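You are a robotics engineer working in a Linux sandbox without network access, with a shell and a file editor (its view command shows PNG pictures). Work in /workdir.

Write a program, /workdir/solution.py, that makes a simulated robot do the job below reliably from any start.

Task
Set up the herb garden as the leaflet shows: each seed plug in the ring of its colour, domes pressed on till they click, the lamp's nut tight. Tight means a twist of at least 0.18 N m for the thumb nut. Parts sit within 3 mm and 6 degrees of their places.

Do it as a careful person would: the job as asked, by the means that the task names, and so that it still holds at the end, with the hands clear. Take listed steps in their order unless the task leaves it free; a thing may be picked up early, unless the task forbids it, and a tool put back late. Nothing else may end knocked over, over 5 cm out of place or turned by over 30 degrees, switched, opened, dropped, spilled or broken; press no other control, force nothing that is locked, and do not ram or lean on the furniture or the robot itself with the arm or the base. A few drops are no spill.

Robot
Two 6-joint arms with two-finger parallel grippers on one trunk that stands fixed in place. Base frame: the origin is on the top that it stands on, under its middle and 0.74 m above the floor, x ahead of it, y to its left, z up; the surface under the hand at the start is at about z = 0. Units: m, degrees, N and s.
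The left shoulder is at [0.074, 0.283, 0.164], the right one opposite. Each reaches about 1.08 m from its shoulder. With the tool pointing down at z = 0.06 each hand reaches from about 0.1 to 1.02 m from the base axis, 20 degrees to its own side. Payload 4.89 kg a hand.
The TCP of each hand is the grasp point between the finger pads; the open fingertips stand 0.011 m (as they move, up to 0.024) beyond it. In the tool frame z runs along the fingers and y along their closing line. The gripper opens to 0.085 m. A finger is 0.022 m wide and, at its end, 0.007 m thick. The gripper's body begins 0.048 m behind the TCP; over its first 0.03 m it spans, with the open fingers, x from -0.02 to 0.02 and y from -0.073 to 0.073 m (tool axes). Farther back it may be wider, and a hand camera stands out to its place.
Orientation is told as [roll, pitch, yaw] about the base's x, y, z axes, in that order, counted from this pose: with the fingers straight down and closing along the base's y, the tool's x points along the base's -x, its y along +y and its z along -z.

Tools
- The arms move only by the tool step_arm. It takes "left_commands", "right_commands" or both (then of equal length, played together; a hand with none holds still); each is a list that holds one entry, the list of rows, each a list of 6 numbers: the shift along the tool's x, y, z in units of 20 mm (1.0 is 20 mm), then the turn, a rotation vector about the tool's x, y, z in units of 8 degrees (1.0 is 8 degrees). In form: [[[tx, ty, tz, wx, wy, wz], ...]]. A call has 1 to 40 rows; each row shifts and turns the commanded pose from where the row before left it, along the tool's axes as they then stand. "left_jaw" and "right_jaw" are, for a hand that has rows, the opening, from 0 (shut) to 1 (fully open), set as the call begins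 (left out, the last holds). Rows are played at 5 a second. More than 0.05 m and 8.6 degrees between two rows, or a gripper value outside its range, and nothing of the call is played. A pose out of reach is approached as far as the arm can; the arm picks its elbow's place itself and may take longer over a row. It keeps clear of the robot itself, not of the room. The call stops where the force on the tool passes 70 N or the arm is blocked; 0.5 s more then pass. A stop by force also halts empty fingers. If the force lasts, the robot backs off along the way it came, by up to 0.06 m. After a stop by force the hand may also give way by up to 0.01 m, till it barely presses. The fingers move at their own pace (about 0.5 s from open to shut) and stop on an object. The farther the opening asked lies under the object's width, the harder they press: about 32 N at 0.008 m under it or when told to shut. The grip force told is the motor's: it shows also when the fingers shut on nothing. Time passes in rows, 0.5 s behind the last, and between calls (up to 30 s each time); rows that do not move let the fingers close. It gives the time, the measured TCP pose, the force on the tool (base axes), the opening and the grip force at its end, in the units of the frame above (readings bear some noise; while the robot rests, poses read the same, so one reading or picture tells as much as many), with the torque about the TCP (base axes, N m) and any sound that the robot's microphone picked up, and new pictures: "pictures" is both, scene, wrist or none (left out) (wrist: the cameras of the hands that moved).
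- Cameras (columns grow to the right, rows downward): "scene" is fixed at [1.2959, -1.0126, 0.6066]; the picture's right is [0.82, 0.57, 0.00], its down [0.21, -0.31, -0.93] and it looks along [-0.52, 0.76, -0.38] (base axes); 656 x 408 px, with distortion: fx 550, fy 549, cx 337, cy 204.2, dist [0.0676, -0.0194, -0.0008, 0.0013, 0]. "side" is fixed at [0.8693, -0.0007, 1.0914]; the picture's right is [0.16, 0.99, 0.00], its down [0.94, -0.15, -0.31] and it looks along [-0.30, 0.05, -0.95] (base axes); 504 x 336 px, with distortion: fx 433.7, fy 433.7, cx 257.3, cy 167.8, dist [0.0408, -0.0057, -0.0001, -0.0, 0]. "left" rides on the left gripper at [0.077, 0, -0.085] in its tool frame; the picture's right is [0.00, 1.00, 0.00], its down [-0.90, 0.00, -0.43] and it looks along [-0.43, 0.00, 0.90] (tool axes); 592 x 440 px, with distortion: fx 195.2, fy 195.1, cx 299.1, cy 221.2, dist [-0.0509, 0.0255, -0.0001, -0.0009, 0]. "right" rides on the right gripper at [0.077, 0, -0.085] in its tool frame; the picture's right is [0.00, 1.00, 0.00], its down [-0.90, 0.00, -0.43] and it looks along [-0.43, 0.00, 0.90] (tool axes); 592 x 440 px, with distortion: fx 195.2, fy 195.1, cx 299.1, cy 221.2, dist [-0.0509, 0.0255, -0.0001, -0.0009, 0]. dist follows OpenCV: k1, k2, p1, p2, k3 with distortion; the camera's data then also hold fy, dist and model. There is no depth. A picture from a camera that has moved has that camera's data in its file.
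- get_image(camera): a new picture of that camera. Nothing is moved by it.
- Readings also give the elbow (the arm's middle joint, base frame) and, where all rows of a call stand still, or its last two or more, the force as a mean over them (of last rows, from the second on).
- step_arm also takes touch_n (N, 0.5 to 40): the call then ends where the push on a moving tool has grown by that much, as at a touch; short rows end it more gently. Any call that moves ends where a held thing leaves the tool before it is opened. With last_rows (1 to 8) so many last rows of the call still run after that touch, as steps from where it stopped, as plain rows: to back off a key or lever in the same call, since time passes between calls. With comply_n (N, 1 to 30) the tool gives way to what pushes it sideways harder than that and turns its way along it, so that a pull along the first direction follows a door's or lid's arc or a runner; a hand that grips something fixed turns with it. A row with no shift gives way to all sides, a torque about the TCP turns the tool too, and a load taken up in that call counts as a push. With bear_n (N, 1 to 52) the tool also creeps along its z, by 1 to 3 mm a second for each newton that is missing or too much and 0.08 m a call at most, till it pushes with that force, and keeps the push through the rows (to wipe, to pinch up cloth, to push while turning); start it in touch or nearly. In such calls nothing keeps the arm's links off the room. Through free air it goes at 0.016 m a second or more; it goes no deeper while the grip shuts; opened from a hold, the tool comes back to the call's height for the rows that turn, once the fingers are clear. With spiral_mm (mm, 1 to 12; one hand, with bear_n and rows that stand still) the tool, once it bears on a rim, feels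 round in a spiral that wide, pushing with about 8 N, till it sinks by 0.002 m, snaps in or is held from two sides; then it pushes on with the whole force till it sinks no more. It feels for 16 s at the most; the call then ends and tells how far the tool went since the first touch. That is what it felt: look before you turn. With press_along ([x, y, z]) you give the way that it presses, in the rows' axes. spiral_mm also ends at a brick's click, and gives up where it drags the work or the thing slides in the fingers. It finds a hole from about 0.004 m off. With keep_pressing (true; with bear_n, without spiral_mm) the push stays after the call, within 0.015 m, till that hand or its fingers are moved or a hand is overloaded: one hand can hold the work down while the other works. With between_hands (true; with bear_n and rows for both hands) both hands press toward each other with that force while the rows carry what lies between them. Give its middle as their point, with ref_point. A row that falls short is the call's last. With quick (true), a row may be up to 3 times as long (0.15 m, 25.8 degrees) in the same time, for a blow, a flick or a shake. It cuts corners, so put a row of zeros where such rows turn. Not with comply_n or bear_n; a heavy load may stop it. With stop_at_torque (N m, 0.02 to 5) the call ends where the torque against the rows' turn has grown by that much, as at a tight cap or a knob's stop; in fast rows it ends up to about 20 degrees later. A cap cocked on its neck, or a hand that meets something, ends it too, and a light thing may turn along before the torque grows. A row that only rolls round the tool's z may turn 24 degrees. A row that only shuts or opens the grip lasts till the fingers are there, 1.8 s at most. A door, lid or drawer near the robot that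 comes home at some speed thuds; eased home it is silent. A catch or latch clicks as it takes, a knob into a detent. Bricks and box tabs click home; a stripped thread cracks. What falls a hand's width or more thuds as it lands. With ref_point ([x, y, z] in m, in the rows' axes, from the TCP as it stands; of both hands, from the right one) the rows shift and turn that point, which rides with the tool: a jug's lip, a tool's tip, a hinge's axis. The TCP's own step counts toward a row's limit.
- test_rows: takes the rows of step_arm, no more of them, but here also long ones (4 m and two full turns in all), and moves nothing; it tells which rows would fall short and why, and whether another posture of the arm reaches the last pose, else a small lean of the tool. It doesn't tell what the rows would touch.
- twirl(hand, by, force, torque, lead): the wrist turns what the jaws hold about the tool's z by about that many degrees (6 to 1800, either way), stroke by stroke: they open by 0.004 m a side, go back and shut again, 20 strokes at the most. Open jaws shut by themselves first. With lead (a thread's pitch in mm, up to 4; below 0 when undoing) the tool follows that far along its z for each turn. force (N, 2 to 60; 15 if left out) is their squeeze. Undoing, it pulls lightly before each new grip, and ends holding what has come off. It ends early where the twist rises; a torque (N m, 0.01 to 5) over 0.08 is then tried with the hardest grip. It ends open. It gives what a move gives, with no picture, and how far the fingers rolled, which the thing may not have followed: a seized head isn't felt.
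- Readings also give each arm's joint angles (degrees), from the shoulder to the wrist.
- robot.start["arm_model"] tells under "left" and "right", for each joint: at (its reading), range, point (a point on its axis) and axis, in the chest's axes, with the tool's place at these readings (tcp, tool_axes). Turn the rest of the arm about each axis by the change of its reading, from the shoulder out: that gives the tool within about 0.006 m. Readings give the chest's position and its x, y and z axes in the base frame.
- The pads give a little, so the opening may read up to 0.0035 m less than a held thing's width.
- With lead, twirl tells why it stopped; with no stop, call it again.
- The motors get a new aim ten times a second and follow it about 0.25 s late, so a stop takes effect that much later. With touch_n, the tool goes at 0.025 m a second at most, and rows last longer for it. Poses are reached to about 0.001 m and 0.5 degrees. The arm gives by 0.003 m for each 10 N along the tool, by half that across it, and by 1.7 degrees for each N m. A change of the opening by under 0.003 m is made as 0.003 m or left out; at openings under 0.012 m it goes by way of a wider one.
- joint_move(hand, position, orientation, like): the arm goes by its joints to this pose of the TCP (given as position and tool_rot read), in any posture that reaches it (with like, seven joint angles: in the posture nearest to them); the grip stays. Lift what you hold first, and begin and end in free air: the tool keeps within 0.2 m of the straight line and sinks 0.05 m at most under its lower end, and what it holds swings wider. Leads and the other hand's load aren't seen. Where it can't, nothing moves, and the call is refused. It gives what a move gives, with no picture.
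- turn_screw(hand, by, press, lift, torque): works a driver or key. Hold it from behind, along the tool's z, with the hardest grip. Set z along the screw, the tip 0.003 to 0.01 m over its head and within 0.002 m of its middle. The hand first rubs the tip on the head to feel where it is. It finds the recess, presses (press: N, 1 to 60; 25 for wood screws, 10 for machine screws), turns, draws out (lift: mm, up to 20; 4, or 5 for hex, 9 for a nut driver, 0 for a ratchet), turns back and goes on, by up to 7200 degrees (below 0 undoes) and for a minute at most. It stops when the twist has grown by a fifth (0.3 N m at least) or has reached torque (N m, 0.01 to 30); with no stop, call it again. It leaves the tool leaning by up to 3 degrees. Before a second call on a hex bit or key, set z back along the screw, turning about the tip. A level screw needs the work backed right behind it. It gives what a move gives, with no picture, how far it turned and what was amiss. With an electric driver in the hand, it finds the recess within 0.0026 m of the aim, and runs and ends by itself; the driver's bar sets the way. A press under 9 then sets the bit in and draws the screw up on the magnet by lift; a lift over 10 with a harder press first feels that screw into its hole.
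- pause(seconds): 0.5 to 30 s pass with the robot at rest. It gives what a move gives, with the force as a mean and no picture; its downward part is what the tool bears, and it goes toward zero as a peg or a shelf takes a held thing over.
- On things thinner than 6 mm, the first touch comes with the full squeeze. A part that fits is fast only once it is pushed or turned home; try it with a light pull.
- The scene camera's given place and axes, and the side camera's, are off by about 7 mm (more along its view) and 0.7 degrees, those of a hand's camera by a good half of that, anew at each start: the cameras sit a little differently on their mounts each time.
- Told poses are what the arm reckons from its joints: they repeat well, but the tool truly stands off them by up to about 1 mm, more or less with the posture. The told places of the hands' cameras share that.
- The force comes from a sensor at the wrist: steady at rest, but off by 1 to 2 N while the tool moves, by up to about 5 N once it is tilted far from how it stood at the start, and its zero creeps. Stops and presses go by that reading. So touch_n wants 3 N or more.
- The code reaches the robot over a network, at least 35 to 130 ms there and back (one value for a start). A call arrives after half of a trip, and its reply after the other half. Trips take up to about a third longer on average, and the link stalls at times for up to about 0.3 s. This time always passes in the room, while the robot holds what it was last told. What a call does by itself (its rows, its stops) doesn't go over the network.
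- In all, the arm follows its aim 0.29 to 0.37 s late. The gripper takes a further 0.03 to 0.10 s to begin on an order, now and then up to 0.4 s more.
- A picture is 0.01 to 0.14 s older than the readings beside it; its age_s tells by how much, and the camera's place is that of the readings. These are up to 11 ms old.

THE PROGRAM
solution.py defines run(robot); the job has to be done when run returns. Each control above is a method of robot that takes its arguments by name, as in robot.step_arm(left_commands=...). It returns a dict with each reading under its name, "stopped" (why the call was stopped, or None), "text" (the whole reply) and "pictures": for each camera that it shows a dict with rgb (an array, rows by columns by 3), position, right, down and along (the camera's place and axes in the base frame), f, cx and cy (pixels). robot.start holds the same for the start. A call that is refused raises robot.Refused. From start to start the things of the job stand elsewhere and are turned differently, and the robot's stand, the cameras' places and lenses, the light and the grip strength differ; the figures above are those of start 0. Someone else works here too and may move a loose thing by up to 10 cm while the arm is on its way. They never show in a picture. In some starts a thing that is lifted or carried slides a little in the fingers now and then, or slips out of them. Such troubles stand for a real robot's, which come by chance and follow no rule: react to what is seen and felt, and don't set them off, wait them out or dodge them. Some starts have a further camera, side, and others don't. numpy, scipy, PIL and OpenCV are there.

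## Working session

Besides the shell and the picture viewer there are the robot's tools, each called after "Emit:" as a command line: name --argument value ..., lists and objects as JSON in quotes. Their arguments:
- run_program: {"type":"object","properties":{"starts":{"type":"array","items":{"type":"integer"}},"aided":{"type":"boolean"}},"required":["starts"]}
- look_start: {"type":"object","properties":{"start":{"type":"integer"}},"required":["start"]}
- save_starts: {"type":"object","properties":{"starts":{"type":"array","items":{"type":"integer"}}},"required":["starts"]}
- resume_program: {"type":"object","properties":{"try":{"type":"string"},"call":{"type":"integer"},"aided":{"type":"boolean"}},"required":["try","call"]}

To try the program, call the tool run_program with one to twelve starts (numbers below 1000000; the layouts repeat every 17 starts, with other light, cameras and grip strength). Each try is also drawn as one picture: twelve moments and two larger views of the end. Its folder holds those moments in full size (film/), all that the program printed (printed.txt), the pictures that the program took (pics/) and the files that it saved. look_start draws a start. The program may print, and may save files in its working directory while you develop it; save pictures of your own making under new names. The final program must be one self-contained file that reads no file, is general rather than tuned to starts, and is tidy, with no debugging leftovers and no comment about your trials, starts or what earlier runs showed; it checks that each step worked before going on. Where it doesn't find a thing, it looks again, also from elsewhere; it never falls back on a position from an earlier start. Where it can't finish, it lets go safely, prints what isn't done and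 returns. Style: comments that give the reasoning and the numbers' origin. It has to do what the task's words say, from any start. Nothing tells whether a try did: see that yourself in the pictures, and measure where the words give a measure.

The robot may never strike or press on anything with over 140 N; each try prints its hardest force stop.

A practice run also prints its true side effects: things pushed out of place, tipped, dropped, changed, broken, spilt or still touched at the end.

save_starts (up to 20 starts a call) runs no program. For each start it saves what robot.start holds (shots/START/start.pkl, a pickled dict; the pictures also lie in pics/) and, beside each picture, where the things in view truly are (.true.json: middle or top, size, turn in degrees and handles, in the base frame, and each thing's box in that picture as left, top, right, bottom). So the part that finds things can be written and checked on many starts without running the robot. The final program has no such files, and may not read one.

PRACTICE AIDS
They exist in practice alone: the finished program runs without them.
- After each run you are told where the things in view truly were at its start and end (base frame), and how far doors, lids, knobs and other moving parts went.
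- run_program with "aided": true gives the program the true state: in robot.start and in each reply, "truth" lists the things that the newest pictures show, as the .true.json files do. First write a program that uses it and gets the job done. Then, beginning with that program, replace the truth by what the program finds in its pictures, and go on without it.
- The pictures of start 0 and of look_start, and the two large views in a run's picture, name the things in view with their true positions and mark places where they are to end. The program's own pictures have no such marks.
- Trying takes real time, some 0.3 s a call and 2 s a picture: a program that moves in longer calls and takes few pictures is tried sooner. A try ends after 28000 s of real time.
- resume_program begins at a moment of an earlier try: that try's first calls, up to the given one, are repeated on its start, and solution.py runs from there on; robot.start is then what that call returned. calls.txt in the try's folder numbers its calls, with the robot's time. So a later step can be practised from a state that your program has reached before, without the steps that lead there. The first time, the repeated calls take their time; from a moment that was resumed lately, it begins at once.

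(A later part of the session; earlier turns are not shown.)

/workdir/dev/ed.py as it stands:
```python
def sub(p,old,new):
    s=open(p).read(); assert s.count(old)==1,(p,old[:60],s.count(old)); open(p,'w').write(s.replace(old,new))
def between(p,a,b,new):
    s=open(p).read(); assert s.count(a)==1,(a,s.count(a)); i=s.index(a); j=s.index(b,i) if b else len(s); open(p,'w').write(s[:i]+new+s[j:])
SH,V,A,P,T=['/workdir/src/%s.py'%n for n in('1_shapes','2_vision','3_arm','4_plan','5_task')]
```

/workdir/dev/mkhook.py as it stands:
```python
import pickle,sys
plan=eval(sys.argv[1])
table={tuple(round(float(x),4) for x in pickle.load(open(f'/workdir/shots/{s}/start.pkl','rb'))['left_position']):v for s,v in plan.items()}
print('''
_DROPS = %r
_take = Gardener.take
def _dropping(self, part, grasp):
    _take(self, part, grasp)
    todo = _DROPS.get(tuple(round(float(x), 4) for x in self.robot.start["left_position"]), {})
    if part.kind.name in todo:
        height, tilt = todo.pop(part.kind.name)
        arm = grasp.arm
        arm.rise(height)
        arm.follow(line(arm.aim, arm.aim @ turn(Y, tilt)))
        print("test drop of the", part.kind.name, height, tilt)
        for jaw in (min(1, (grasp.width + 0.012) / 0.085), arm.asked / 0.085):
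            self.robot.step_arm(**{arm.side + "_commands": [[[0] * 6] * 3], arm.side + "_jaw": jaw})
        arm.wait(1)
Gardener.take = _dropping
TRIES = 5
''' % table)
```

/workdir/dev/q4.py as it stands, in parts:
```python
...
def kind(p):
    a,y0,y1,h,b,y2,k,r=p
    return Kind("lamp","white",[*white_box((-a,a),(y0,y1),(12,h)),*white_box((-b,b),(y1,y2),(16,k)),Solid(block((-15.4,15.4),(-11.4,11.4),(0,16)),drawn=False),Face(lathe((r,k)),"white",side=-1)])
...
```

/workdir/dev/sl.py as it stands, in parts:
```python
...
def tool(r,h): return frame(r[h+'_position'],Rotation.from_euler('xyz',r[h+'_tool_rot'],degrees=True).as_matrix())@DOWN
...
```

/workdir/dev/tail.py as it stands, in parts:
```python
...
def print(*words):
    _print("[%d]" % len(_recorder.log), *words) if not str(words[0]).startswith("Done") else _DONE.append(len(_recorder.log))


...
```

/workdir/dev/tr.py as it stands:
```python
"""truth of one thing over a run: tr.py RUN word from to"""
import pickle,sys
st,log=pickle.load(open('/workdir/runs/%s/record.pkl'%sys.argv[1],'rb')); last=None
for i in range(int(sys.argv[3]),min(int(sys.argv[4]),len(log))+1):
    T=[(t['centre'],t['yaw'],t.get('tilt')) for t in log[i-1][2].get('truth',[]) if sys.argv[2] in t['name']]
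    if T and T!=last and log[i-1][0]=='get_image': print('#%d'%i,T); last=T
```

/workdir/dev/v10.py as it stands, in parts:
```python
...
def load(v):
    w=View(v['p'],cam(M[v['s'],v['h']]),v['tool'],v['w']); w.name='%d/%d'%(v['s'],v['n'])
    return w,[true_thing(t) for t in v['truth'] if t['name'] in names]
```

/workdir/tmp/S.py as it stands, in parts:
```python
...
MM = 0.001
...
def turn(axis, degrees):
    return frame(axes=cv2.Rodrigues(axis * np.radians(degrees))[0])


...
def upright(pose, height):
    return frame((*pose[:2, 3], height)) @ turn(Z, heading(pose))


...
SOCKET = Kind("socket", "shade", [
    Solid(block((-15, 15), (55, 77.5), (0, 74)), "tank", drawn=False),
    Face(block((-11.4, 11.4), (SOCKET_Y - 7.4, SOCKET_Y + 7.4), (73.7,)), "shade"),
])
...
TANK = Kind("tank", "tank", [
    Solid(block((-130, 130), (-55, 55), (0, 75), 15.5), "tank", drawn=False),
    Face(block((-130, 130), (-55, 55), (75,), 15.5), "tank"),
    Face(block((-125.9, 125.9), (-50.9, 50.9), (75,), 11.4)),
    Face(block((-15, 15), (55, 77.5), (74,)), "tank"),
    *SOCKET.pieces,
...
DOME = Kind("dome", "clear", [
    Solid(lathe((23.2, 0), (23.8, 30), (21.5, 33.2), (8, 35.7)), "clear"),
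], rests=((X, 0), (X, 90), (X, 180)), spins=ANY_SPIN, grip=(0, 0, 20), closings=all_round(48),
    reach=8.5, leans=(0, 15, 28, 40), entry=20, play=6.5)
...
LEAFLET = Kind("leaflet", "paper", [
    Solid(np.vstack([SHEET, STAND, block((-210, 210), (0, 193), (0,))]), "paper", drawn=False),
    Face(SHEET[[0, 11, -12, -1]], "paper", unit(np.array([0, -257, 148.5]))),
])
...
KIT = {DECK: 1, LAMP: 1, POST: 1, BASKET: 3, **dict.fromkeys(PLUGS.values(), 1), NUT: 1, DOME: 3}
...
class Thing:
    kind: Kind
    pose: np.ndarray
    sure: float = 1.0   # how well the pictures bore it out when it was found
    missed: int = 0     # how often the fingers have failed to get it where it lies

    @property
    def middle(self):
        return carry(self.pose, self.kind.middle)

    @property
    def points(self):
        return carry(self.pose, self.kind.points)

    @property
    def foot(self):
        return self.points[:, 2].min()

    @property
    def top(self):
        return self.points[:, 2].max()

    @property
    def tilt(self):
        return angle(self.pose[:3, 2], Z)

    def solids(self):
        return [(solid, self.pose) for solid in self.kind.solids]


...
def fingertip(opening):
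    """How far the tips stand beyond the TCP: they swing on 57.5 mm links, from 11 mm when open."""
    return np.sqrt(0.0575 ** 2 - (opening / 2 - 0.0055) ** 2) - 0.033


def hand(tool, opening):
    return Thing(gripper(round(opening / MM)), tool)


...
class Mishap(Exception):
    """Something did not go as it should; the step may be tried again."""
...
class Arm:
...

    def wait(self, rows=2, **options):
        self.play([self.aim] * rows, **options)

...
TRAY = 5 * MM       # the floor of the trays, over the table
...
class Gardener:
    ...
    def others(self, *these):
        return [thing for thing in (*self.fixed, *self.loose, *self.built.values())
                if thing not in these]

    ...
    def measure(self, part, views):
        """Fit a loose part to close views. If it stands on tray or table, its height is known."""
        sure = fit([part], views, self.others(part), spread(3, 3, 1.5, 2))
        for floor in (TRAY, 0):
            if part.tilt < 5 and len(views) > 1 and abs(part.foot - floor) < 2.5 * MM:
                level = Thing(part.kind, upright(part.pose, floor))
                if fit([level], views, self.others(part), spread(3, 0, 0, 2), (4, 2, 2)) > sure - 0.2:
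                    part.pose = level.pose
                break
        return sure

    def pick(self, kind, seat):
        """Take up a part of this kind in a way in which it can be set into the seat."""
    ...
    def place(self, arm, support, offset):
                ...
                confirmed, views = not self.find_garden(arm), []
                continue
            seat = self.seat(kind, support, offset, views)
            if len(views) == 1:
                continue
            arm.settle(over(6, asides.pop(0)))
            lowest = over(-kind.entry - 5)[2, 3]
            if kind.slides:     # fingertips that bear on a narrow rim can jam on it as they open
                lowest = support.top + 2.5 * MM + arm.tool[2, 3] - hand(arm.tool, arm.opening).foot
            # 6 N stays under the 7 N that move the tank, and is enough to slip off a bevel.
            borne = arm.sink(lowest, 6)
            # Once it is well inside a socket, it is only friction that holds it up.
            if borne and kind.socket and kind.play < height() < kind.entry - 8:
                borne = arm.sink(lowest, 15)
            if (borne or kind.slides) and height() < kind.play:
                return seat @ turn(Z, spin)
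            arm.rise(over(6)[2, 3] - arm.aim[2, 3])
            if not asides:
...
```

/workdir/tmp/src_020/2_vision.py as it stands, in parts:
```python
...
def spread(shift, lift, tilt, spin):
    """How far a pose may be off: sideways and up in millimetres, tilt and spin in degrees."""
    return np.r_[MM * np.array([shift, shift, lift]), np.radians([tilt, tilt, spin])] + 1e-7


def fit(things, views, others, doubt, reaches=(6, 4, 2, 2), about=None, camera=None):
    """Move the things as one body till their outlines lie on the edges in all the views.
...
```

```bash
cd /workdir/dev; python3 - <<'E'
from ed import *
sub(T,'''                lowest = support.top + 2.5 * MM + arm.tool[2, 3] - hand(arm.tool, arm.opening).foot
''','''                lowest = support.top + 2.5 * MM + arm.tips_below
''')
sub(A,'''    def wait(self, rows=2''','''    @property
    def tips_below(self):
        """How far under the TCP the lower corner of the fingertips is; they are 22 mm wide."""
        return 11 * MM * abs(self.tool[2, 0]) - fingertip(self.opening) * self.tool[2, 2]

    def wait(self, rows=2''')
E
python3 fs.py 022_start1014 291 318 | cut -c1-200; python3 tr.py 022_start1014 dome 286 310 | cut -c1-200 | head -8
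```

```text
#291 t709 r r1  p[614.0,-420.5,87.7] [-0.1,20.2,-18.0] F[-0.3,0.3,-0.2] w0.0 g30  
#292 t711 r r3 jaw=1.0 p[614.0,-420.5,87.7] [-0.1,20.2,-18.0] F[-0.1,0.2,-0.1] w85.2 g0  
#293 t714 r r15 jaw=1.0 p[649.0,-459.4,240.2] [0.0,0.3,-0.3] F[0.0,0.9,0.8] w85.2 g0  
#295 t717 r r7 jaw=1.0 p[649.5,-378.9,240.0] [0.1,-0.1,0.2] F[0.3,-0.9,0.4] w85.2 g0  
     fit[2794] take_stock v[294, 296] 0.82 dome (508.7 -397.7 44.1) yaw -2.2 tilt 179.3 moved [0.9, 0.3, 3.2] err [-0.5, 0.3, 3.3] true yaw 67 tilt 180
     fit[2795] take_stock v[294, 296] 0.83 dome (508.4 -397.6 11.7) yaw -3.7 tilt 0.6 moved [1.3, 0.6, 6.0] err [-0.4, 0.4, 6.5] true yaw 67 tilt 180
     fit[2796] take_stock v[294, 296] 0.85 dome (508.8 -397.6 44.5) yaw 2.1 tilt 179.3 moved [0.8, 0.4, 3.5] err [-0.5, 0.4, 3.7] true yaw 67 tilt 180
     fit[2797] take_stock v[294, 296] 0.82 dome (508.4 -397.6 11.6) yaw -3.3 tilt 0.6 moved [1.4, 0.6, 6.0] err [-0.4, 0.4, 6.5] true yaw 67 tilt 180
#297 t728 r r12 jaw=0.682 p[581.7,-422.0,126.9] [-0.2,0.8,-18.4] F[-0.6,0.1,0.9] w58.3 g0  
     fit[2801] measure v[298] 1.00 dome (508.2 -397.9 12.5) yaw -3.8 tilt 0.7 moved [-0.1, -0.3, 0.8] err [-0.6, 0.1, 7.3] true yaw 67 tilt 180
#299 t730 r r8  p[508.4,-397.2,75.7] [-0.1,0.7,-18.9] F[-0.2,-0.4,0.3] w58.3 g0  
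     fit[2803] measure v[298, 300] 0.99 dome (508.1 -397.5 11.7) yaw -3.9 tilt 1.2 moved [-0.0, 0.2, -0.7] err [-0.6, 0.4, 6.6] true yaw 67 tilt 180
#301 t732 r r3  p[508.4,-397.3,75.7] [0.2,1.1,-18.9] F[0.6,-0.6,0.4] w58.3 g0  
#302 t735 r r13 touch_n=4 p[508.0,-396.8,43.9] [0.2,1.1,-18.9] F[0.2,0.3,0.3] w58.3 g0  
#303 t737 r r4 jaw=0.0 p[507.9,-396.7,44.1] [0.2,1.1,-18.9] F[-0.2,0.8,0.4] w48.0 g37  
#304 t742 r r21  p[673.2,-75.7,175.6] [0.1,-0.2,11.6] F[0.0,-0.1,-0.5] w48.0 g37  
     fit[2804] trial v[305] 0.98 dome (674.1 -75.6 142.9) yaw 26.6 tilt 0.2 moved [-0.2, -0.2, -0.4] err [-0.9, -0.6, 6.7] true yaw 97 tilt 179
     fit[2805] follow_garden v[305] 0.79 tank (524.6 -121.5 0.0) yaw -153.6 tilt 0.0 moved [-0.5, -0.3, 0.0] err [-0.4, 0.3, -0.5] true yaw -154 tilt 0
     fit[2806] seat v[305] 1.00 basket (598.5 -91.2 44.3) yaw 41.5 tilt 0.0 moved [0.1, -0.0, 0.0] err [-0.5, -0.2, 0.3] true yaw 129 tilt 0
#306 t745 r r7  p[596.7,-90.9,157.7] [0.2,-0.4,11.5] F[0.1,-0.2,1.7] w48.0 g36  
     fit[2807] trial v[307] 0.85 dome (597.5 -90.7 125.0) yaw 26.5 tilt 0.3 moved [-0.1, 0.0, -0.0] err [-0.4, -0.8, 6.8] true yaw 97 tilt 179
     fit[2853] trial v[307] 0.91 dome (596.7 -90.9 126.1) yaw 26.5 tilt 0.5 moved [-0.8, -0.1, -1.9] err [-1.1, -1.0, 8.0] true yaw 97 tilt 179
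     fit[2899] follow_garden v[307] 0.78 tank (525.1 -121.2 0.0) yaw -153.6 tilt 0.0 moved [0.5, 0.3, 0.0] err [0.2, 0.6, -0.5] true yaw -154 tilt 0
     fit[2900] seat v[305, 307] 0.84 basket (598.6 -91.3 44.3) yaw 41.4 tilt 0.0 moved [-0.4, -0.3, -0.0] err [-0.4, -0.3, 0.3] true yaw 129 tilt 0
#308 t747 r r3  p[596.7,-90.9,157.7] [0.2,-0.4,11.5] F[0.2,-0.2,1.4] w48.0 g37  
#309 t748 r r3  p[597.5,-90.4,157.5] [0.2,-0.4,11.5] F[-0.7,-0.5,2.5] w48.0 g37  
#310 t750 r r3  p[597.6,-91.2,157.4] [0.3,-0.3,11.5] F[-1.0,0.4,2.9] w48.0 g36  
#311 t751 r r13 touch_n=4 p[597.5,-91.0,157.2] [0.2,-0.4,11.5] F[0.4,0.2,0.6] w48.0 g36 stopped in row 3 (right hand): the force on the tool changed 
#312 t752 r r3 bear_n=8.9 p[597.8,-90.9,156.9] [0.1,-0.4,11.5] F[-1.1,-0.4,10.3] w48.0 g37  
#313 t753 r r2  p[597.8,-90.7,156.9] [0.2,-0.5,11.5] F[-0.8,-0.2,10.1] w48.0 g37  
#314 t756 r r7  p[597.6,-92.1,156.8] [0.2,-0.8,11.5] F[-0.1,0.1,11.2] w48.0 g36  
     fit[2901] trial v[315] 0.86 dome (598.5 -91.9 124.0) yaw 26.5 tilt 0.2 moved [-0.0, -0.0, -0.1] err [-1.4, -1.0, 5.9] true yaw 97 tilt 180
     fit[2902] follow_garden v[315] 0.80 tank (524.9 -121.2 0.0) yaw -153.6 tilt 0.0 moved [-0.2, 0.0, 0.0] err [-0.1, 0.6, -0.5] true yaw -154 tilt 0
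     fit[2903] seat v[305, 315] 0.80 basket (598.6 -91.2 44.3) yaw 41.4 tilt 0.0 moved [-0.1, -0.3, -0.0] err [-1.4, -0.3, 0.3] true yaw 129 tilt 0
#316 t757 r r3  p[597.6,-91.7,156.8] [-0.1,-1.3,11.5] F[-2.0,-1.2,10.6] w48.0 g37  
#317 t758 r r3  p[597.7,-91.6,156.8] [0.0,-1.3,11.5] F[-1.7,-1.0,10.3] w48.0 g37  
#318 t760 r r3  p[598.3,-91.4,157.1] [-0.1,-1.0,11.5] F[-0.6,0.2,10.4] w48.0 g37  
#294 [([0.611, -0.51, 0.023], 88.0, 0), ([0.509, -0.398, 0.023], 67.0, 180), ([0.618, -0.331, 0.023], 88.0, 0)]
#305 [([0.611, -0.51, 0.023], 88.0, 0), ([0.675, -0.075, 0.154], 97.0, 179), ([0.618, -0.331, 0.023], 88.0, 0)]
#307 [([0.611, -0.51, 0.023], 88.0, 0), ([0.598, -0.09, 0.136], 97.0, 179), ([0.618, -0.331, 0.023], 88.0, 0)]
```

```bash
cd /workdir/dev; cat > q16.py <<'E'
from t0 import *
KINDS={k.name:k for k in (TANK,LEAFLET,SOCKET,*KIT)}
import collections
R=collections.defaultdict(list)
for d in sorted(glob.glob('/workdir/runs/0[12]*/fits.pkl')):
    if d.split('/')[-2][:3]<'013': continue
    for f in pickle.load(open(d,'rb')):
        if f['who']=='measure' and len(f['views'])==2 and f['doubt'][2]>0:
            t=Thing(KINDS[f['after'][0][0]],f['after'][0][1])
            if t.tilt<10: R[t.kind.name].append((round((t.foot-TRAY)*1000,1),d.split('/')[-2],f['n']))
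for k,v in R.items():
    v.sort(); print(k,len(v),'sd %.2f'%np.std([x[0] for x in v]),v[:2],[x[0] for x in v[-14:]],v[-1] if k!='dome' else [x for x in v if x[0]>2.5])
E
python3 q16.py; sed -n '/^def search/,$p' ../src/2_vision.py
```

```text
deck 138 sd 0.45 [(np.float64(-1.7), '021_start105', 51), (np.float64(-1.5), '021_start110', 53)] [np.float64(0.0), np.float64(0.0), np.float64(0.0), np.float64(0.0), np.float64(-0.0), np.float64(-0.0), np.float64(0.1), np.float64(0.3), np.float64(0.4), np.float64(0.5), np.float64(0.5), np.float64(0.5), np.float64(0.6), np.float64(0.9)] (np.float64(0.9), '014_start14', 51)
basket 403 sd 0.47 [(np.float64(-0.8), '014_start15', 88), (np.float64(-0.7), '013_start12', 116)] [np.float64(1.4), np.float64(1.6), np.float64(1.6), np.float64(1.6), np.float64(1.7), np.float64(1.7), np.float64(1.8), np.float64(1.8), np.float64(1.8), np.float64(1.9), np.float64(1.9), np.float64(2.0), np.float64(2.2), np.float64(2.6)] (np.float64(2.6), '014_start14', 118)
green plug 128 sd 0.40 [(np.float64(-1.5), '020_start1000', 156), (np.float64(-1.4), '014_start15', 124)] [np.float64(0.1), np.float64(0.1), np.float64(0.1), np.float64(0.1), np.float64(0.2), np.float64(0.2), np.float64(0.2), np.float64(0.2), np.float64(0.3), np.float64(0.3), np.float64(0.5), np.float64(0.5), np.float64(0.7), np.float64(1.0)] (np.float64(1.0), '013_start2', 117)
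purple plug 130 sd 0.34 [(np.float64(-1.1), '020_start1000', 173), (np.float64(-1.0), '013_start0', 142)] [np.float64(0.2), np.float64(0.2), np.float64(0.2), np.float64(0.2), np.float64(0.3), np.float64(0.3), np.float64(0.3), np.float64(0.3), np.float64(0.4), np.float64(0.5), np.float64(0.5), np.float64(0.6), np.float64(0.7), np.float64(1.0)] (np.float64(1.0), '013_start2', 134)
orange plug 124 sd 0.36 [(np.float64(-1.3), '014_start15', 161), (np.float64(-1.3), '021_start109', 154)] [np.float64(0.1), np.float64(0.1), np.float64(0.1), np.float64(0.2), np.float64(0.2), np.float64(0.2), np.float64(0.3), np.float64(0.3), np.float64(0.4), np.float64(0.5), np.float64(0.5), np.float64(0.5), np.float64(0.6), np.float64(0.7)] (np.float64(0.7), '013_start2', 153)
dome 364 sd 1.19 [(np.float64(-6.0), '020_start1004', 438), (np.float64(-5.0), '013_start12', 211)] [np.float64(-0.0), np.float64(-0.0), np.float64(-0.0), np.float64(-0.0), np.float64(0.1), np.float64(0.2), np.float64(0.3), np.float64(0.5), np.float64(5.6), np.float64(5.7), np.float64(6.0), np.float64(6.0), np.float64(6.2), np.float64(7.5)] [(np.float64(5.6), '022_start1014', 619), (np.float64(5.7), '022_start1014', 409), (np.float64(6.0), '022_start1014', 512), (np.float64(6.0), '022_start1014', 726), (np.float64(6.2), '022_start1014', 300), (np.float64(7.5), '020_start1004', 217)]
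lamp 126 sd 1.41 [(np.float64(-5.4), '013_start13', 257), (np.float64(-5.2), '013_start0', 267)] [np.float64(0.1), np.float64(0.1), np.float64(0.1), np.float64(0.1), np.float64(0.2), np.float64(0.2), np.float64(0.2), np.float64(0.2), np.float64(0.3), np.float64(0.3), np.float64(0.3), np.float64(0.4), np.float64(0.4), np.float64(0.4)] (np.float64(0.4), '015_start30', 271)
nut 112 sd 0.33 [(np.float64(-1.0), '014_start29', 291), (np.float64(-1.0), '022_start1011', 314)] [np.float64(0.3), np.float64(0.3), np.float64(0.3), np.float64(0.4), np.float64(0.4), np.float64(0.4), np.float64(0.5), np.float64(0.5), np.float64(0.5), np.float64(0.6), np.float64(0.6), np.float64(0.6), np.float64(0.6), np.float64(0.7)] (np.float64(0.7), '014_start19', 285)
def search(kind, view, others, floor, fallen=False):
    """Poses in which this kind fits the view when it lies at about that height, the surest first.

    A thing that has fallen may lie in any of its rests, and may turn up in
    several, as from afar it looks much the same either way up.
    """
    rests = kind.rests if fallen else kind.rests[:1]
    plan = Plan(view, next(ways_to_lie(kind, rests, np.zeros(2), floor)).middle[2], others)
    found = []
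    for place in plan.blobs(kind, 4 if kind.radius > 0.1 else 8):
        guesses = list(ways_to_lie(kind, rests, place, floor))
        matches = plan.match([[thing] for thing in guesses], max(0.7 * kind.radius, 0.02))
        ranked = sorted(zip(matches, guesses), key=lambda pair: -pair[0][0])
        tried = []
        for (contrast, shift), thing in ranked:
            if contrast < max(0.2, 0.65 * ranked[0][0][0]) or len(tried) == 5:
                break
            # The next step of turn leads to the same fit; other ways round deserve their own.
            axes = (2,) if kind.round else (0, 2)
            if any(all(angle(thing.pose[:3, i], pose[:3, i]) < 50 for i in axes) for pose in tried):
                continue
            tried.append(thing.pose)
            thing.pose = shifted(thing.pose, shift)
            sure = fit([thing], [view], others, spread(20, 4, 1, 15), reaches=(8, 6, 4, 2, 2))
            if sure > 0.6 and within_reach(thing.middle) and view.shows(thing.points).mean() > 0.6:
                found.append((sure + 0.3 * contrast, thing))
    return [thing for _, thing in sorted(found, key=lambda pair: -pair[0])]
```

```bash
cd /workdir/dev; python3 - <<'E'
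from ed import *
sub(T,'''        sure = fit([part], views, self.others(part), spread(3, 3, 1.5, 2))
        for floor in (TRAY, 0):
            if part.tilt < 5 and len(views) > 1 and abs(part.foot - floor) < 2.5 * MM:
''','''        sure = fit([part], views, self.others(part), spread(3, 3, 1.5, 2))
        if len(views) == 1 or part.tilt > 5:
            return sure
        # A dome's outline is its widest ring, which stands 6 mm higher when it is upside down.
        if part.kind is DOME and abs(part.foot - TRAY - 6.5 * MM) < 3 * MM:
            part.pose = upright(part.pose, TRAY + part.top - part.foot) @ turn(X, 180)
            raise Mishap("the dome lies upside down")
        for floor in (TRAY, 0):
            if abs(part.foot - floor) < 2.5 * MM:
''')
E
cd ..; ./build.sh "$(python3 dev/mkhook.py "{1013:{'orange plug':(0.04,40),'post':(0.04,0)},1014:{'purple plug':(0.06,-30),'dome':(0.05,20)},1015:{'orange plug':(0.04,-45),'basket':(0.05,25)},1016:{'dome':(0.05,20),'green plug':(0.05,35)},1017:{'dome':(0.06,30),'basket':(0.05,-25)},1018:{'dome':(0.05,-20),'purple plug':(0.05,35)},1019:{'nut':(0.05,25),'basket':(0.04,35)},1020:{'lamp':(0.06,15),'deck':(0.06,10)}}" | sed 's/TRIES = 5//')"; cat src/2_vision.py | sed -n 1,330p
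```

```text
1821 solution.py


# ------------------------------------------------------------------ vision

def ramp(values, start, end):
    return np.clip((values - start) / (end - start), 0, 1)


def colour_maps(rgb):
    """How much each pixel looks like each of the kit's colours, from 0 to 1.

    The table's wood fills much of every picture, so it serves as the white
    balance and the light meter. After that white plastic is neutral, and hue is
    told by u = log(green / red) and v = log(blue / green): wood (-0.16, -0.27),
    tank (0.25, -0.2), green (0.4, -0.75), purple (-0.3, 0.45), dome on wood (0.03, -0.13).
    """
    pixels = cv2.GaussianBlur(rgb.astype(np.float32), (0, 0), 0.7) + 4
    # Red is the first to run out of range in glare. On wood and orange alike u is 0.6 v.
    r, g, b = cv2.split(pixels)
    pixels[..., 0] += ramp(r, 240, 255) * (g * (g / b) ** 0.6 - r).clip(0)
    r, g, b = pixels[::3, ::3].reshape(-1, 3).T
    wood = (abs(np.log(g / r) + 0.17) < 0.12) & (abs(np.log(b / g) + 0.28) < 0.11) & (g > 70)
    usual = np.array([1.17, 1.0, 0.76])
    level = np.median(np.c_[r, g, b][wood], axis=0) if wood.mean() > 0.02 else 170 * usual
    r, g, b = cv2.split(pixels * (usual / level).astype(np.float32))
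    u, v = np.log(g / r), np.log(b / g)
    green = ramp(u - v, 0.5, 0.85) * ramp(u, 0.0, 0.15)
    tank = ramp(u, 0.04, 0.15) * (1 - ramp(u - v, 0.7, 1.0))
    top, low = np.maximum(np.maximum(r, g), b), np.minimum(np.minimum(r, g), b)
    plain = ramp(u - v, 0.35, 0.2) * ramp(v - u, 0.3, 0.15) * ramp(g, 0.5, 0.8)
    return {
        "green": green,
        "tank": tank,
        "purple": ramp(v - u, 0.1, 0.45),
        # Wood grows redder in the shade; orange is redder still at any brightness.
        "orange": ramp(0.44 * g - u - v, 0.98, 1.2) * ramp(u, -0.15, -0.25) * ramp(g, 0.25, 0.35),
        "white": ramp(v, -0.17, -0.06) * plain,
        "paper": ramp(v, -0.24, -0.16) * ramp(u, -0.14, -0.08) * plain,
        # Shadow on wood keeps the wood's hue; black plastic is neutral.
        "dark": ramp(top + 1.5 * (top - low), 0.95, 0.7) * (1 - tank * ramp(g, 0.15, 0.3))
        * np.maximum(ramp(v, -0.32, -0.2), ramp(g, 0.22, 0.15)),
        "shade": ramp(g, 0.55, 0.15),
        "metal": ramp(v, -0.26, -0.15) * ramp(u, 0.15, 0.05),
        "clear": ramp(u, -0.12, -0.02) * ramp(u, 0.25, 0.15) * ramp(g, 0.4, 0.7),
    }


def sample(image, pixels):
    pixels = pixels.astype(np.float32)
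    return cv2.remap(image, pixels[..., 0], pixels[..., 1], cv2.INTER_LINEAR)


class Camera:
    """How a hand camera sits on its tool: as told at the start, and as calibrated."""

    def __init__(self, picture, tool):
        axes = Rotation.from_matrix(np.c_[picture["right"], picture["down"], picture["along"]])
        self.told = self.mount = relative(tool, frame(picture["position"], axes.as_matrix()))


class View:
    """One picture of a hand camera, with the hand and its load as they stood in it."""

    def __init__(self, picture, camera, tool, opening, load=None):
        self.picture, self.camera, self.f = picture, camera, picture["f"]
        self.hand, self.load = hand(tool, opening), load and replace(load)
        self.size = np.array(picture["rgb"].shape[1::-1])
        self.lab = cv2.cvtColor(picture["rgb"].astype(np.float32) / 255, cv2.COLOR_RGB2Lab)
        self.maps = colour_maps(picture["rgb"])

    @property
    def pose(self):
        return self.hand.pose @ self.camera.mount

    @property
    def eye(self):
        return self.pose[:3, 3]

    def project(self, points):
        """Pixels of these points by OpenCV's lens model; far off for points out of sight."""
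        picture, local = self.picture, (points - self.eye) @ self.pose[:3, :3]
        x, y = (local[..., i] / np.maximum(local[..., 2], 1e-4) for i in (0, 1))
        k1, k2, p1, p2, k3 = picture.get("dist", np.zeros(5))
        r2 = np.minimum(x * x + y * y, 4.5)     # the model holds only as far as the corners
        radial = 1 + r2 * (k1 + r2 * (k2 + r2 * k3))
        tilt = 2 * (p1 * y + p2 * x).clip(-0.05, 0.05)
        return np.stack([self.f * (x * (radial + tilt) + p2 * r2) + picture["cx"],
                         picture.get("fy", self.f) * (y * (radial + tilt) + p1 * r2) + picture["cy"]],
                        axis=-1).clip(-1e4, 1e4)

    def shows(self, points, border=5):
        pixels = self.project(points)
        return ((pixels > border) & (pixels < self.size - border)).all(-1)

    def first_hit(self, points, solids, margin=0.0):
        """Along the rays through these points: the distance to the nearest solid and its colour."""
        eye = self.eye
        rays = unit(points - eye)
        nearest, colours = np.full(len(rays), np.inf), np.full(len(rays), None)
        for solid, pose in solids:
            middle = carry(pose, solid.middle) - eye
            near = np.flatnonzero(middle @ middle - (rays @ middle).clip(0) ** 2
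                                  < (solid.radius + 2 * margin) ** 2)
            normals = solid.planes[:, :3] @ pose[:3, :3].T
            outside = normals @ (eye - pose[:3, 3]) + solid.planes[:, 3] - margin
            if not len(near) or outside.max() < 0:      # the camera's own housing hides nothing
                continue
            slope = rays[near] @ normals.T
            cross = -outside / np.where(abs(slope) < 1e-9, 1e-9, slope)
            enter = np.where(slope < -1e-9, cross, 0).max(1)
            leave = np.where(slope < -1e-9, np.inf, cross).min(1)
            hit = (enter < leave) & (enter < nearest[near])
            nearest[near[hit]], colours[near[hit]] = enter[hit], solid.colour
        return nearest, colours


def silhouette(points, eye, step):
    """Points `step` radians apart round a convex body's outline, and the way out at each."""
    along = unit(points.mean(0) - eye)
    across = unit(np.cross(along, np.eye(3)[np.argmin(abs(along))]))
    depth = (points - eye) @ along
    if depth.min() < 0.005:
        return np.empty((0, 3)), np.empty((0, 3))
    flat = (points - eye) @ np.c_[across, np.cross(along, across)] / depth[:, None]
    order = cv2.convexHull(flat.astype(np.float32) * 1000, returnPoints=False).ravel()
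    corners = points[np.r_[order, order[0]]]
    way = np.r_[0, np.cumsum(np.linalg.norm(np.diff(unit(corners - eye), axis=0), axis=1))]
    count = max(12, int(way[-1] / step))
    at = np.interp((np.arange(count) + 0.5) * way[-1] / count, way, np.arange(len(way)))
    side = np.minimum(at.astype(int), len(order) - 1)
    edges = corners[side + 1] - corners[side]
    outline = corners[side] + (at - side)[:, None] * edges
    out = unit(np.cross(edges, outline - eye))
    return outline, out * np.sign(((outline - points.mean(0)) * out).sum(1))[:, None]


def contours(things, view, step):
    """For each piece that shows: it, its outline, the way out of its colour, and that colour."""
    eye = view.eye
    for thing in things:
        for piece in thing.kind.pieces:
            if not piece.drawn:
                continue
            points, colour = carry(thing.pose, piece.points), piece.colour
            if piece.facing is not None:
                facing = thing.pose[:3, :3] @ piece.facing
                if facing @ unit(eye - points.mean(0)) < 0.12:
                    continue
                if colour == "white" and facing[2] < 0.6:   # a side takes the table's tint
                    colour = None
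            outline, out = silhouette(points, eye, step)
            if len(outline):
                yield (piece, thing.pose), outline, out * piece.side, colour


def clear_contours(things, view, others):
    """The parts of the outlines that nothing hides and that stand against another colour."""
    solids = [s for thing in (*things, *others) if thing.kind is not DOME for s in thing.solids()]
    for (piece, pose), points, out, colour in contours(things, view, 2.5 / view.f):
        distance = np.linalg.norm(points - view.eye, axis=1)
        aside = out * (2 * distance / view.f)[:, None]
        rest = [(s, at) for s, at in solids if not (s is piece and at is pose)]
        inner, _ = view.first_hit(points - aside, rest)
        outer, behind = view.first_hit(points + aside, rest)
        fingers, _ = view.first_hit(points, view.hand.solids(), margin=1.5 * MM)
        # Rays two pixels aside meet the part's own faces a little nearer than the edge is.
        keep = np.minimum(inner, outer) > 0.975 * distance
        keep &= (fingers > distance) & view.shows(points)
        if colour is not None and piece.side > 0:
            keep &= behind != colour
        if keep.any():
            yield points[keep], out[keep], colour


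def find_edges(view, points, out, colour, reach):
    """How many pixels farther out the edge lies at each point, and how much it is to be believed.

    1 is an edge where the colour ends, 0.5 a clear one whose colour is lost to glare or shade.
    """
    size = (np.linalg.norm(points - view.eye, axis=1) / view.f)[:, None]
    start = view.project(points)
    across = view.project(points + size * out) - start
    along = view.project(points + size * np.cross(out, unit(points - view.eye))) - start
    steps = np.arange(-reach - 2, reach + 2.01, 1 / 3)
    lines = start[:, None] + steps[:, None] * across[:, None]
    profile = sum(sample(view.lab, lines + k * along[:, None]) for k in (-1, 0, 1)) / 3
    # Colour steps are taken over 4/3 pixel, the colour on either side 2 pixels off.
    change = np.linalg.norm(profile[:, 8:-4] - profile[:, 4:-8], axis=2)
    steps = steps[6:-6]
    fitting = np.ones_like(change)
    if colour is not None:
        like = sample(view.maps[colour], lines)
        fitting = (like[:, :-12] - 0.75 * like[:, 12:]).clip(0.01)
    peaks = np.zeros(change.shape, bool)
    peaks[:, 1:-1] = (change[:, 1:-1] >= change[:, :-2]) & (change[:, 1:-1] > change[:, 2:])
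    worth = peaks * np.sqrt(change) * fitting * np.exp(-0.5 * (steps / reach) ** 2)
    best = np.arange(len(points)), worth.argmax(1)
    weight = (change - 0.6 * change[best][:, None]).clip(0) * (abs(steps - steps[best[1], None]) < 1.4)
    # Grain makes steps of up to about 3 units of Lab.
    belief = np.where(fitting[best] > 0.15, change[best] > 3, 0.5 * (change[best] > 6)) * peaks[best]
    return (weight * steps).sum(1) / (weight.sum(1) + 1e-9), belief


def motion_rows(points, pull, pivot, axes):
    """Pixels that each edge point moves for each of the six amounts of twist()."""
    return np.c_[pull @ axes, np.cross(points - pivot, pull) @ axes]


def observe(things, view, others, reach):
    """Edge points, their pixels per metre outward, their offsets, and the belief in each."""
    rows = [(np.empty((0, 3)), np.empty((0, 3)), np.empty(0), np.empty(0))]
    for points, out, colour in clear_contours(things, view, others):
        pull = out * (view.f / np.linalg.norm(points - view.eye, axis=1))[:, None]
        rows.append((points, pull, *find_edges(view, points, out, colour, reach)))
    return [np.concatenate(column) for column in zip(*rows)]


def agreement(things, view, others):
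    """The share of the outline that the picture bears out to a pixel; 0 if little of it shows.

    Pieces, and the sides of a piece, count by the root of their length, since it
    is the small ones (stud, socket, a bar's ends) that tell what and where a thing
    is. An edge of no known colour says less than one with a colour.
    """
    borne_out = total = 0
    for points, out, colour in clear_contours(things, view, others):
        offsets, belief = find_edges(view, points, out, colour, 2)
        weight = np.sqrt(len(points)) * (1 if colour else 0.3)
        alike = (out @ out.T > 0.9).sum(1)
        borne_out += weight * np.average(belief * ramp(abs(offsets), 1.5, 0.9), weights=alike ** -0.5)
        total += weight
    return borne_out / max(total, 4)


def spread(shift, lift, tilt, spin):
    """How far a pose may be off: sideways and up in millimetres, tilt and spin in degrees."""
    return np.r_[MM * np.array([shift, shift, lift]), np.radians([tilt, tilt, spin])] + 1e-7


def fit(things, views, others, doubt, reaches=(6, 4, 2, 2), about=None, camera=None):
    """Move the things as one body till their outlines lie on the edges in all the views.

    `doubt` is how far off their pose may be, along and about the axes of the
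    frame `about` (the base's axes at their middle if left out). With `camera`,
    its mount is solved as well. Returns the agreement in the view where it is worst.
    """
    about = frame(things[0].middle) if about is None else about
    pivot, axes = about[:3, 3], about[:3, :3]
    # Mounts are off by some 5 mm and 0.5 degrees. Blur and bevels make a thing
    # look up to a pixel fatter or thinner, which must not be taken for nearer or farther.
    mount = spread(0, 0, 0, 0) if camera is None else spread(6, 6, 0.6, 0.6)
    doubt = np.r_[doubt, mount, np.full(len(views), 0.6)]
    total = np.zeros(len(doubt))
    for reach in reaches:
        rows, offsets = [], []
        for view, fatter in zip(views, np.eye(len(views))):
            points, pull, offset, belief = observe(things, view, others, reach)
            found = belief == 1
            rows.append(np.c_[motion_rows(points, pull, pivot, axes),
                              -motion_rows(points, pull, view.eye, view.pose[:3, :3]),
                              np.tile(fatter, (len(points), 1))][found] * doubt)
            offsets.append(offset[found])
        rows, offsets, step = np.vstack(rows), np.concatenate(offsets), np.zeros(len(doubt))
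        # Neighbouring points err alike, so each counts as good to a pixel only.
        for scale in (reach, reach / 2, reach / 4, reach / 5):
            weighted = rows.T / (1 + ((offsets - rows @ step) / scale) ** 2)
            step = np.linalg.solve(weighted @ rows + np.eye(len(doubt)), weighted @ offsets - total)
        total[:12] += step[:12]
        motion = twist((step * doubt)[:6], pivot, axes)
        pivot = carry(motion, pivot)
        for thing in things:
            thing.pose = motion @ thing.pose
        if camera is not None:
            camera.mount = camera.mount @ twist((step * doubt)[6:12], np.zeros(3))
    return min(agreement(things, view, others) for view in views)


def in_plain_sight(thing, view, others):
    """Whether the view shows enough of the thing, from steeply enough, to judge it by."""
    points = thing.points
    solids = [s for other in (view.hand, *others) if other.kind is not DOME for s in other.solids()]
    free = view.first_hit(points, solids)[0] > np.linalg.norm(points - view.eye, axis=1) - 3 * MM
    inside = view.shows(points)
    return inside.mean() > 0.8 and (inside & free).mean() > 0.55 and angle(
        view.eye - thing.middle, Z) < 52


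class Plan:
    """A picture laid flat on a level plane, where a thing that slides keeps its looks."""

    CELL = 2.5 * MM
    HALF = 0.55

    def __init__(self, view, height, others):
        self.view, self.height, self.others, self.maps = view, height, others, {}
        self.corner = view.eye[:2] - self.HALF
        steps = np.arange(0, 2 * self.HALF, self.CELL)
        x, y = np.meshgrid(self.corner[0] + steps, self.corner[1] + steps)
        self.points = np.dstack([x, y, np.full_like(x, height)])
        self.pixels = view.project(self.points)

    def map(self, colour):
        """That colour's map, less the hand and the known things that have the same colour."""
        if colour not in self.maps:
            alike = ("white", "paper", "clear") if colour in ("white", "clear") else (colour,)
            solids = self.view.hand.solids() + [s for thing in self.others for s in thing.solids()
                                                if s[0].colour in alike]
            coarse = self.points[1::3, 1::3]
            depth, _ = self.view.first_hit(coarse.reshape(-1, 3), solids, margin=4 * MM)
            free = np.isinf(depth).reshape(coarse.shape[:2]).astype(np.float32)
            self.maps[colour] = (sample(self.view.maps[colour], self.pixels)
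                                 * cv2.resize(free, self.points.shape[:2]))
        return self.maps[colour]

    def cells(self, points):
        """The cells in which these points show, and how much the plane magnifies them."""
        eye = self.view.eye
        scale = (eye[2] - self.height) / np.maximum(eye[2] - points[:, 2:], 0.02)
        return (eye[:2] + (points[:, :2] - eye[:2]) * scale - self.corner) / self.CELL, scale

    def blobs(self, kind, count):
        """Places where there is a patch of this kind's colour and about its size."""
        patch, size = self.map(kind.colour), kind.radius / self.CELL
        shrunk = cv2.resize(patch, None, fx=0.5, fy=0.5, interpolation=cv2.INTER_AREA)
        # The surround counts so much that the edge of a wide area, such as the floor, scores 0.
        standing_out = (cv2.GaussianBlur(shrunk, (0, 0), size / 10)
                        - 1.7 * cv2.GaussianBlur(shrunk, (0, 0), size / 2))
        places = self.points[::2, ::2]
        standing_out *= within_reach(places)
        for _ in range(count):
```

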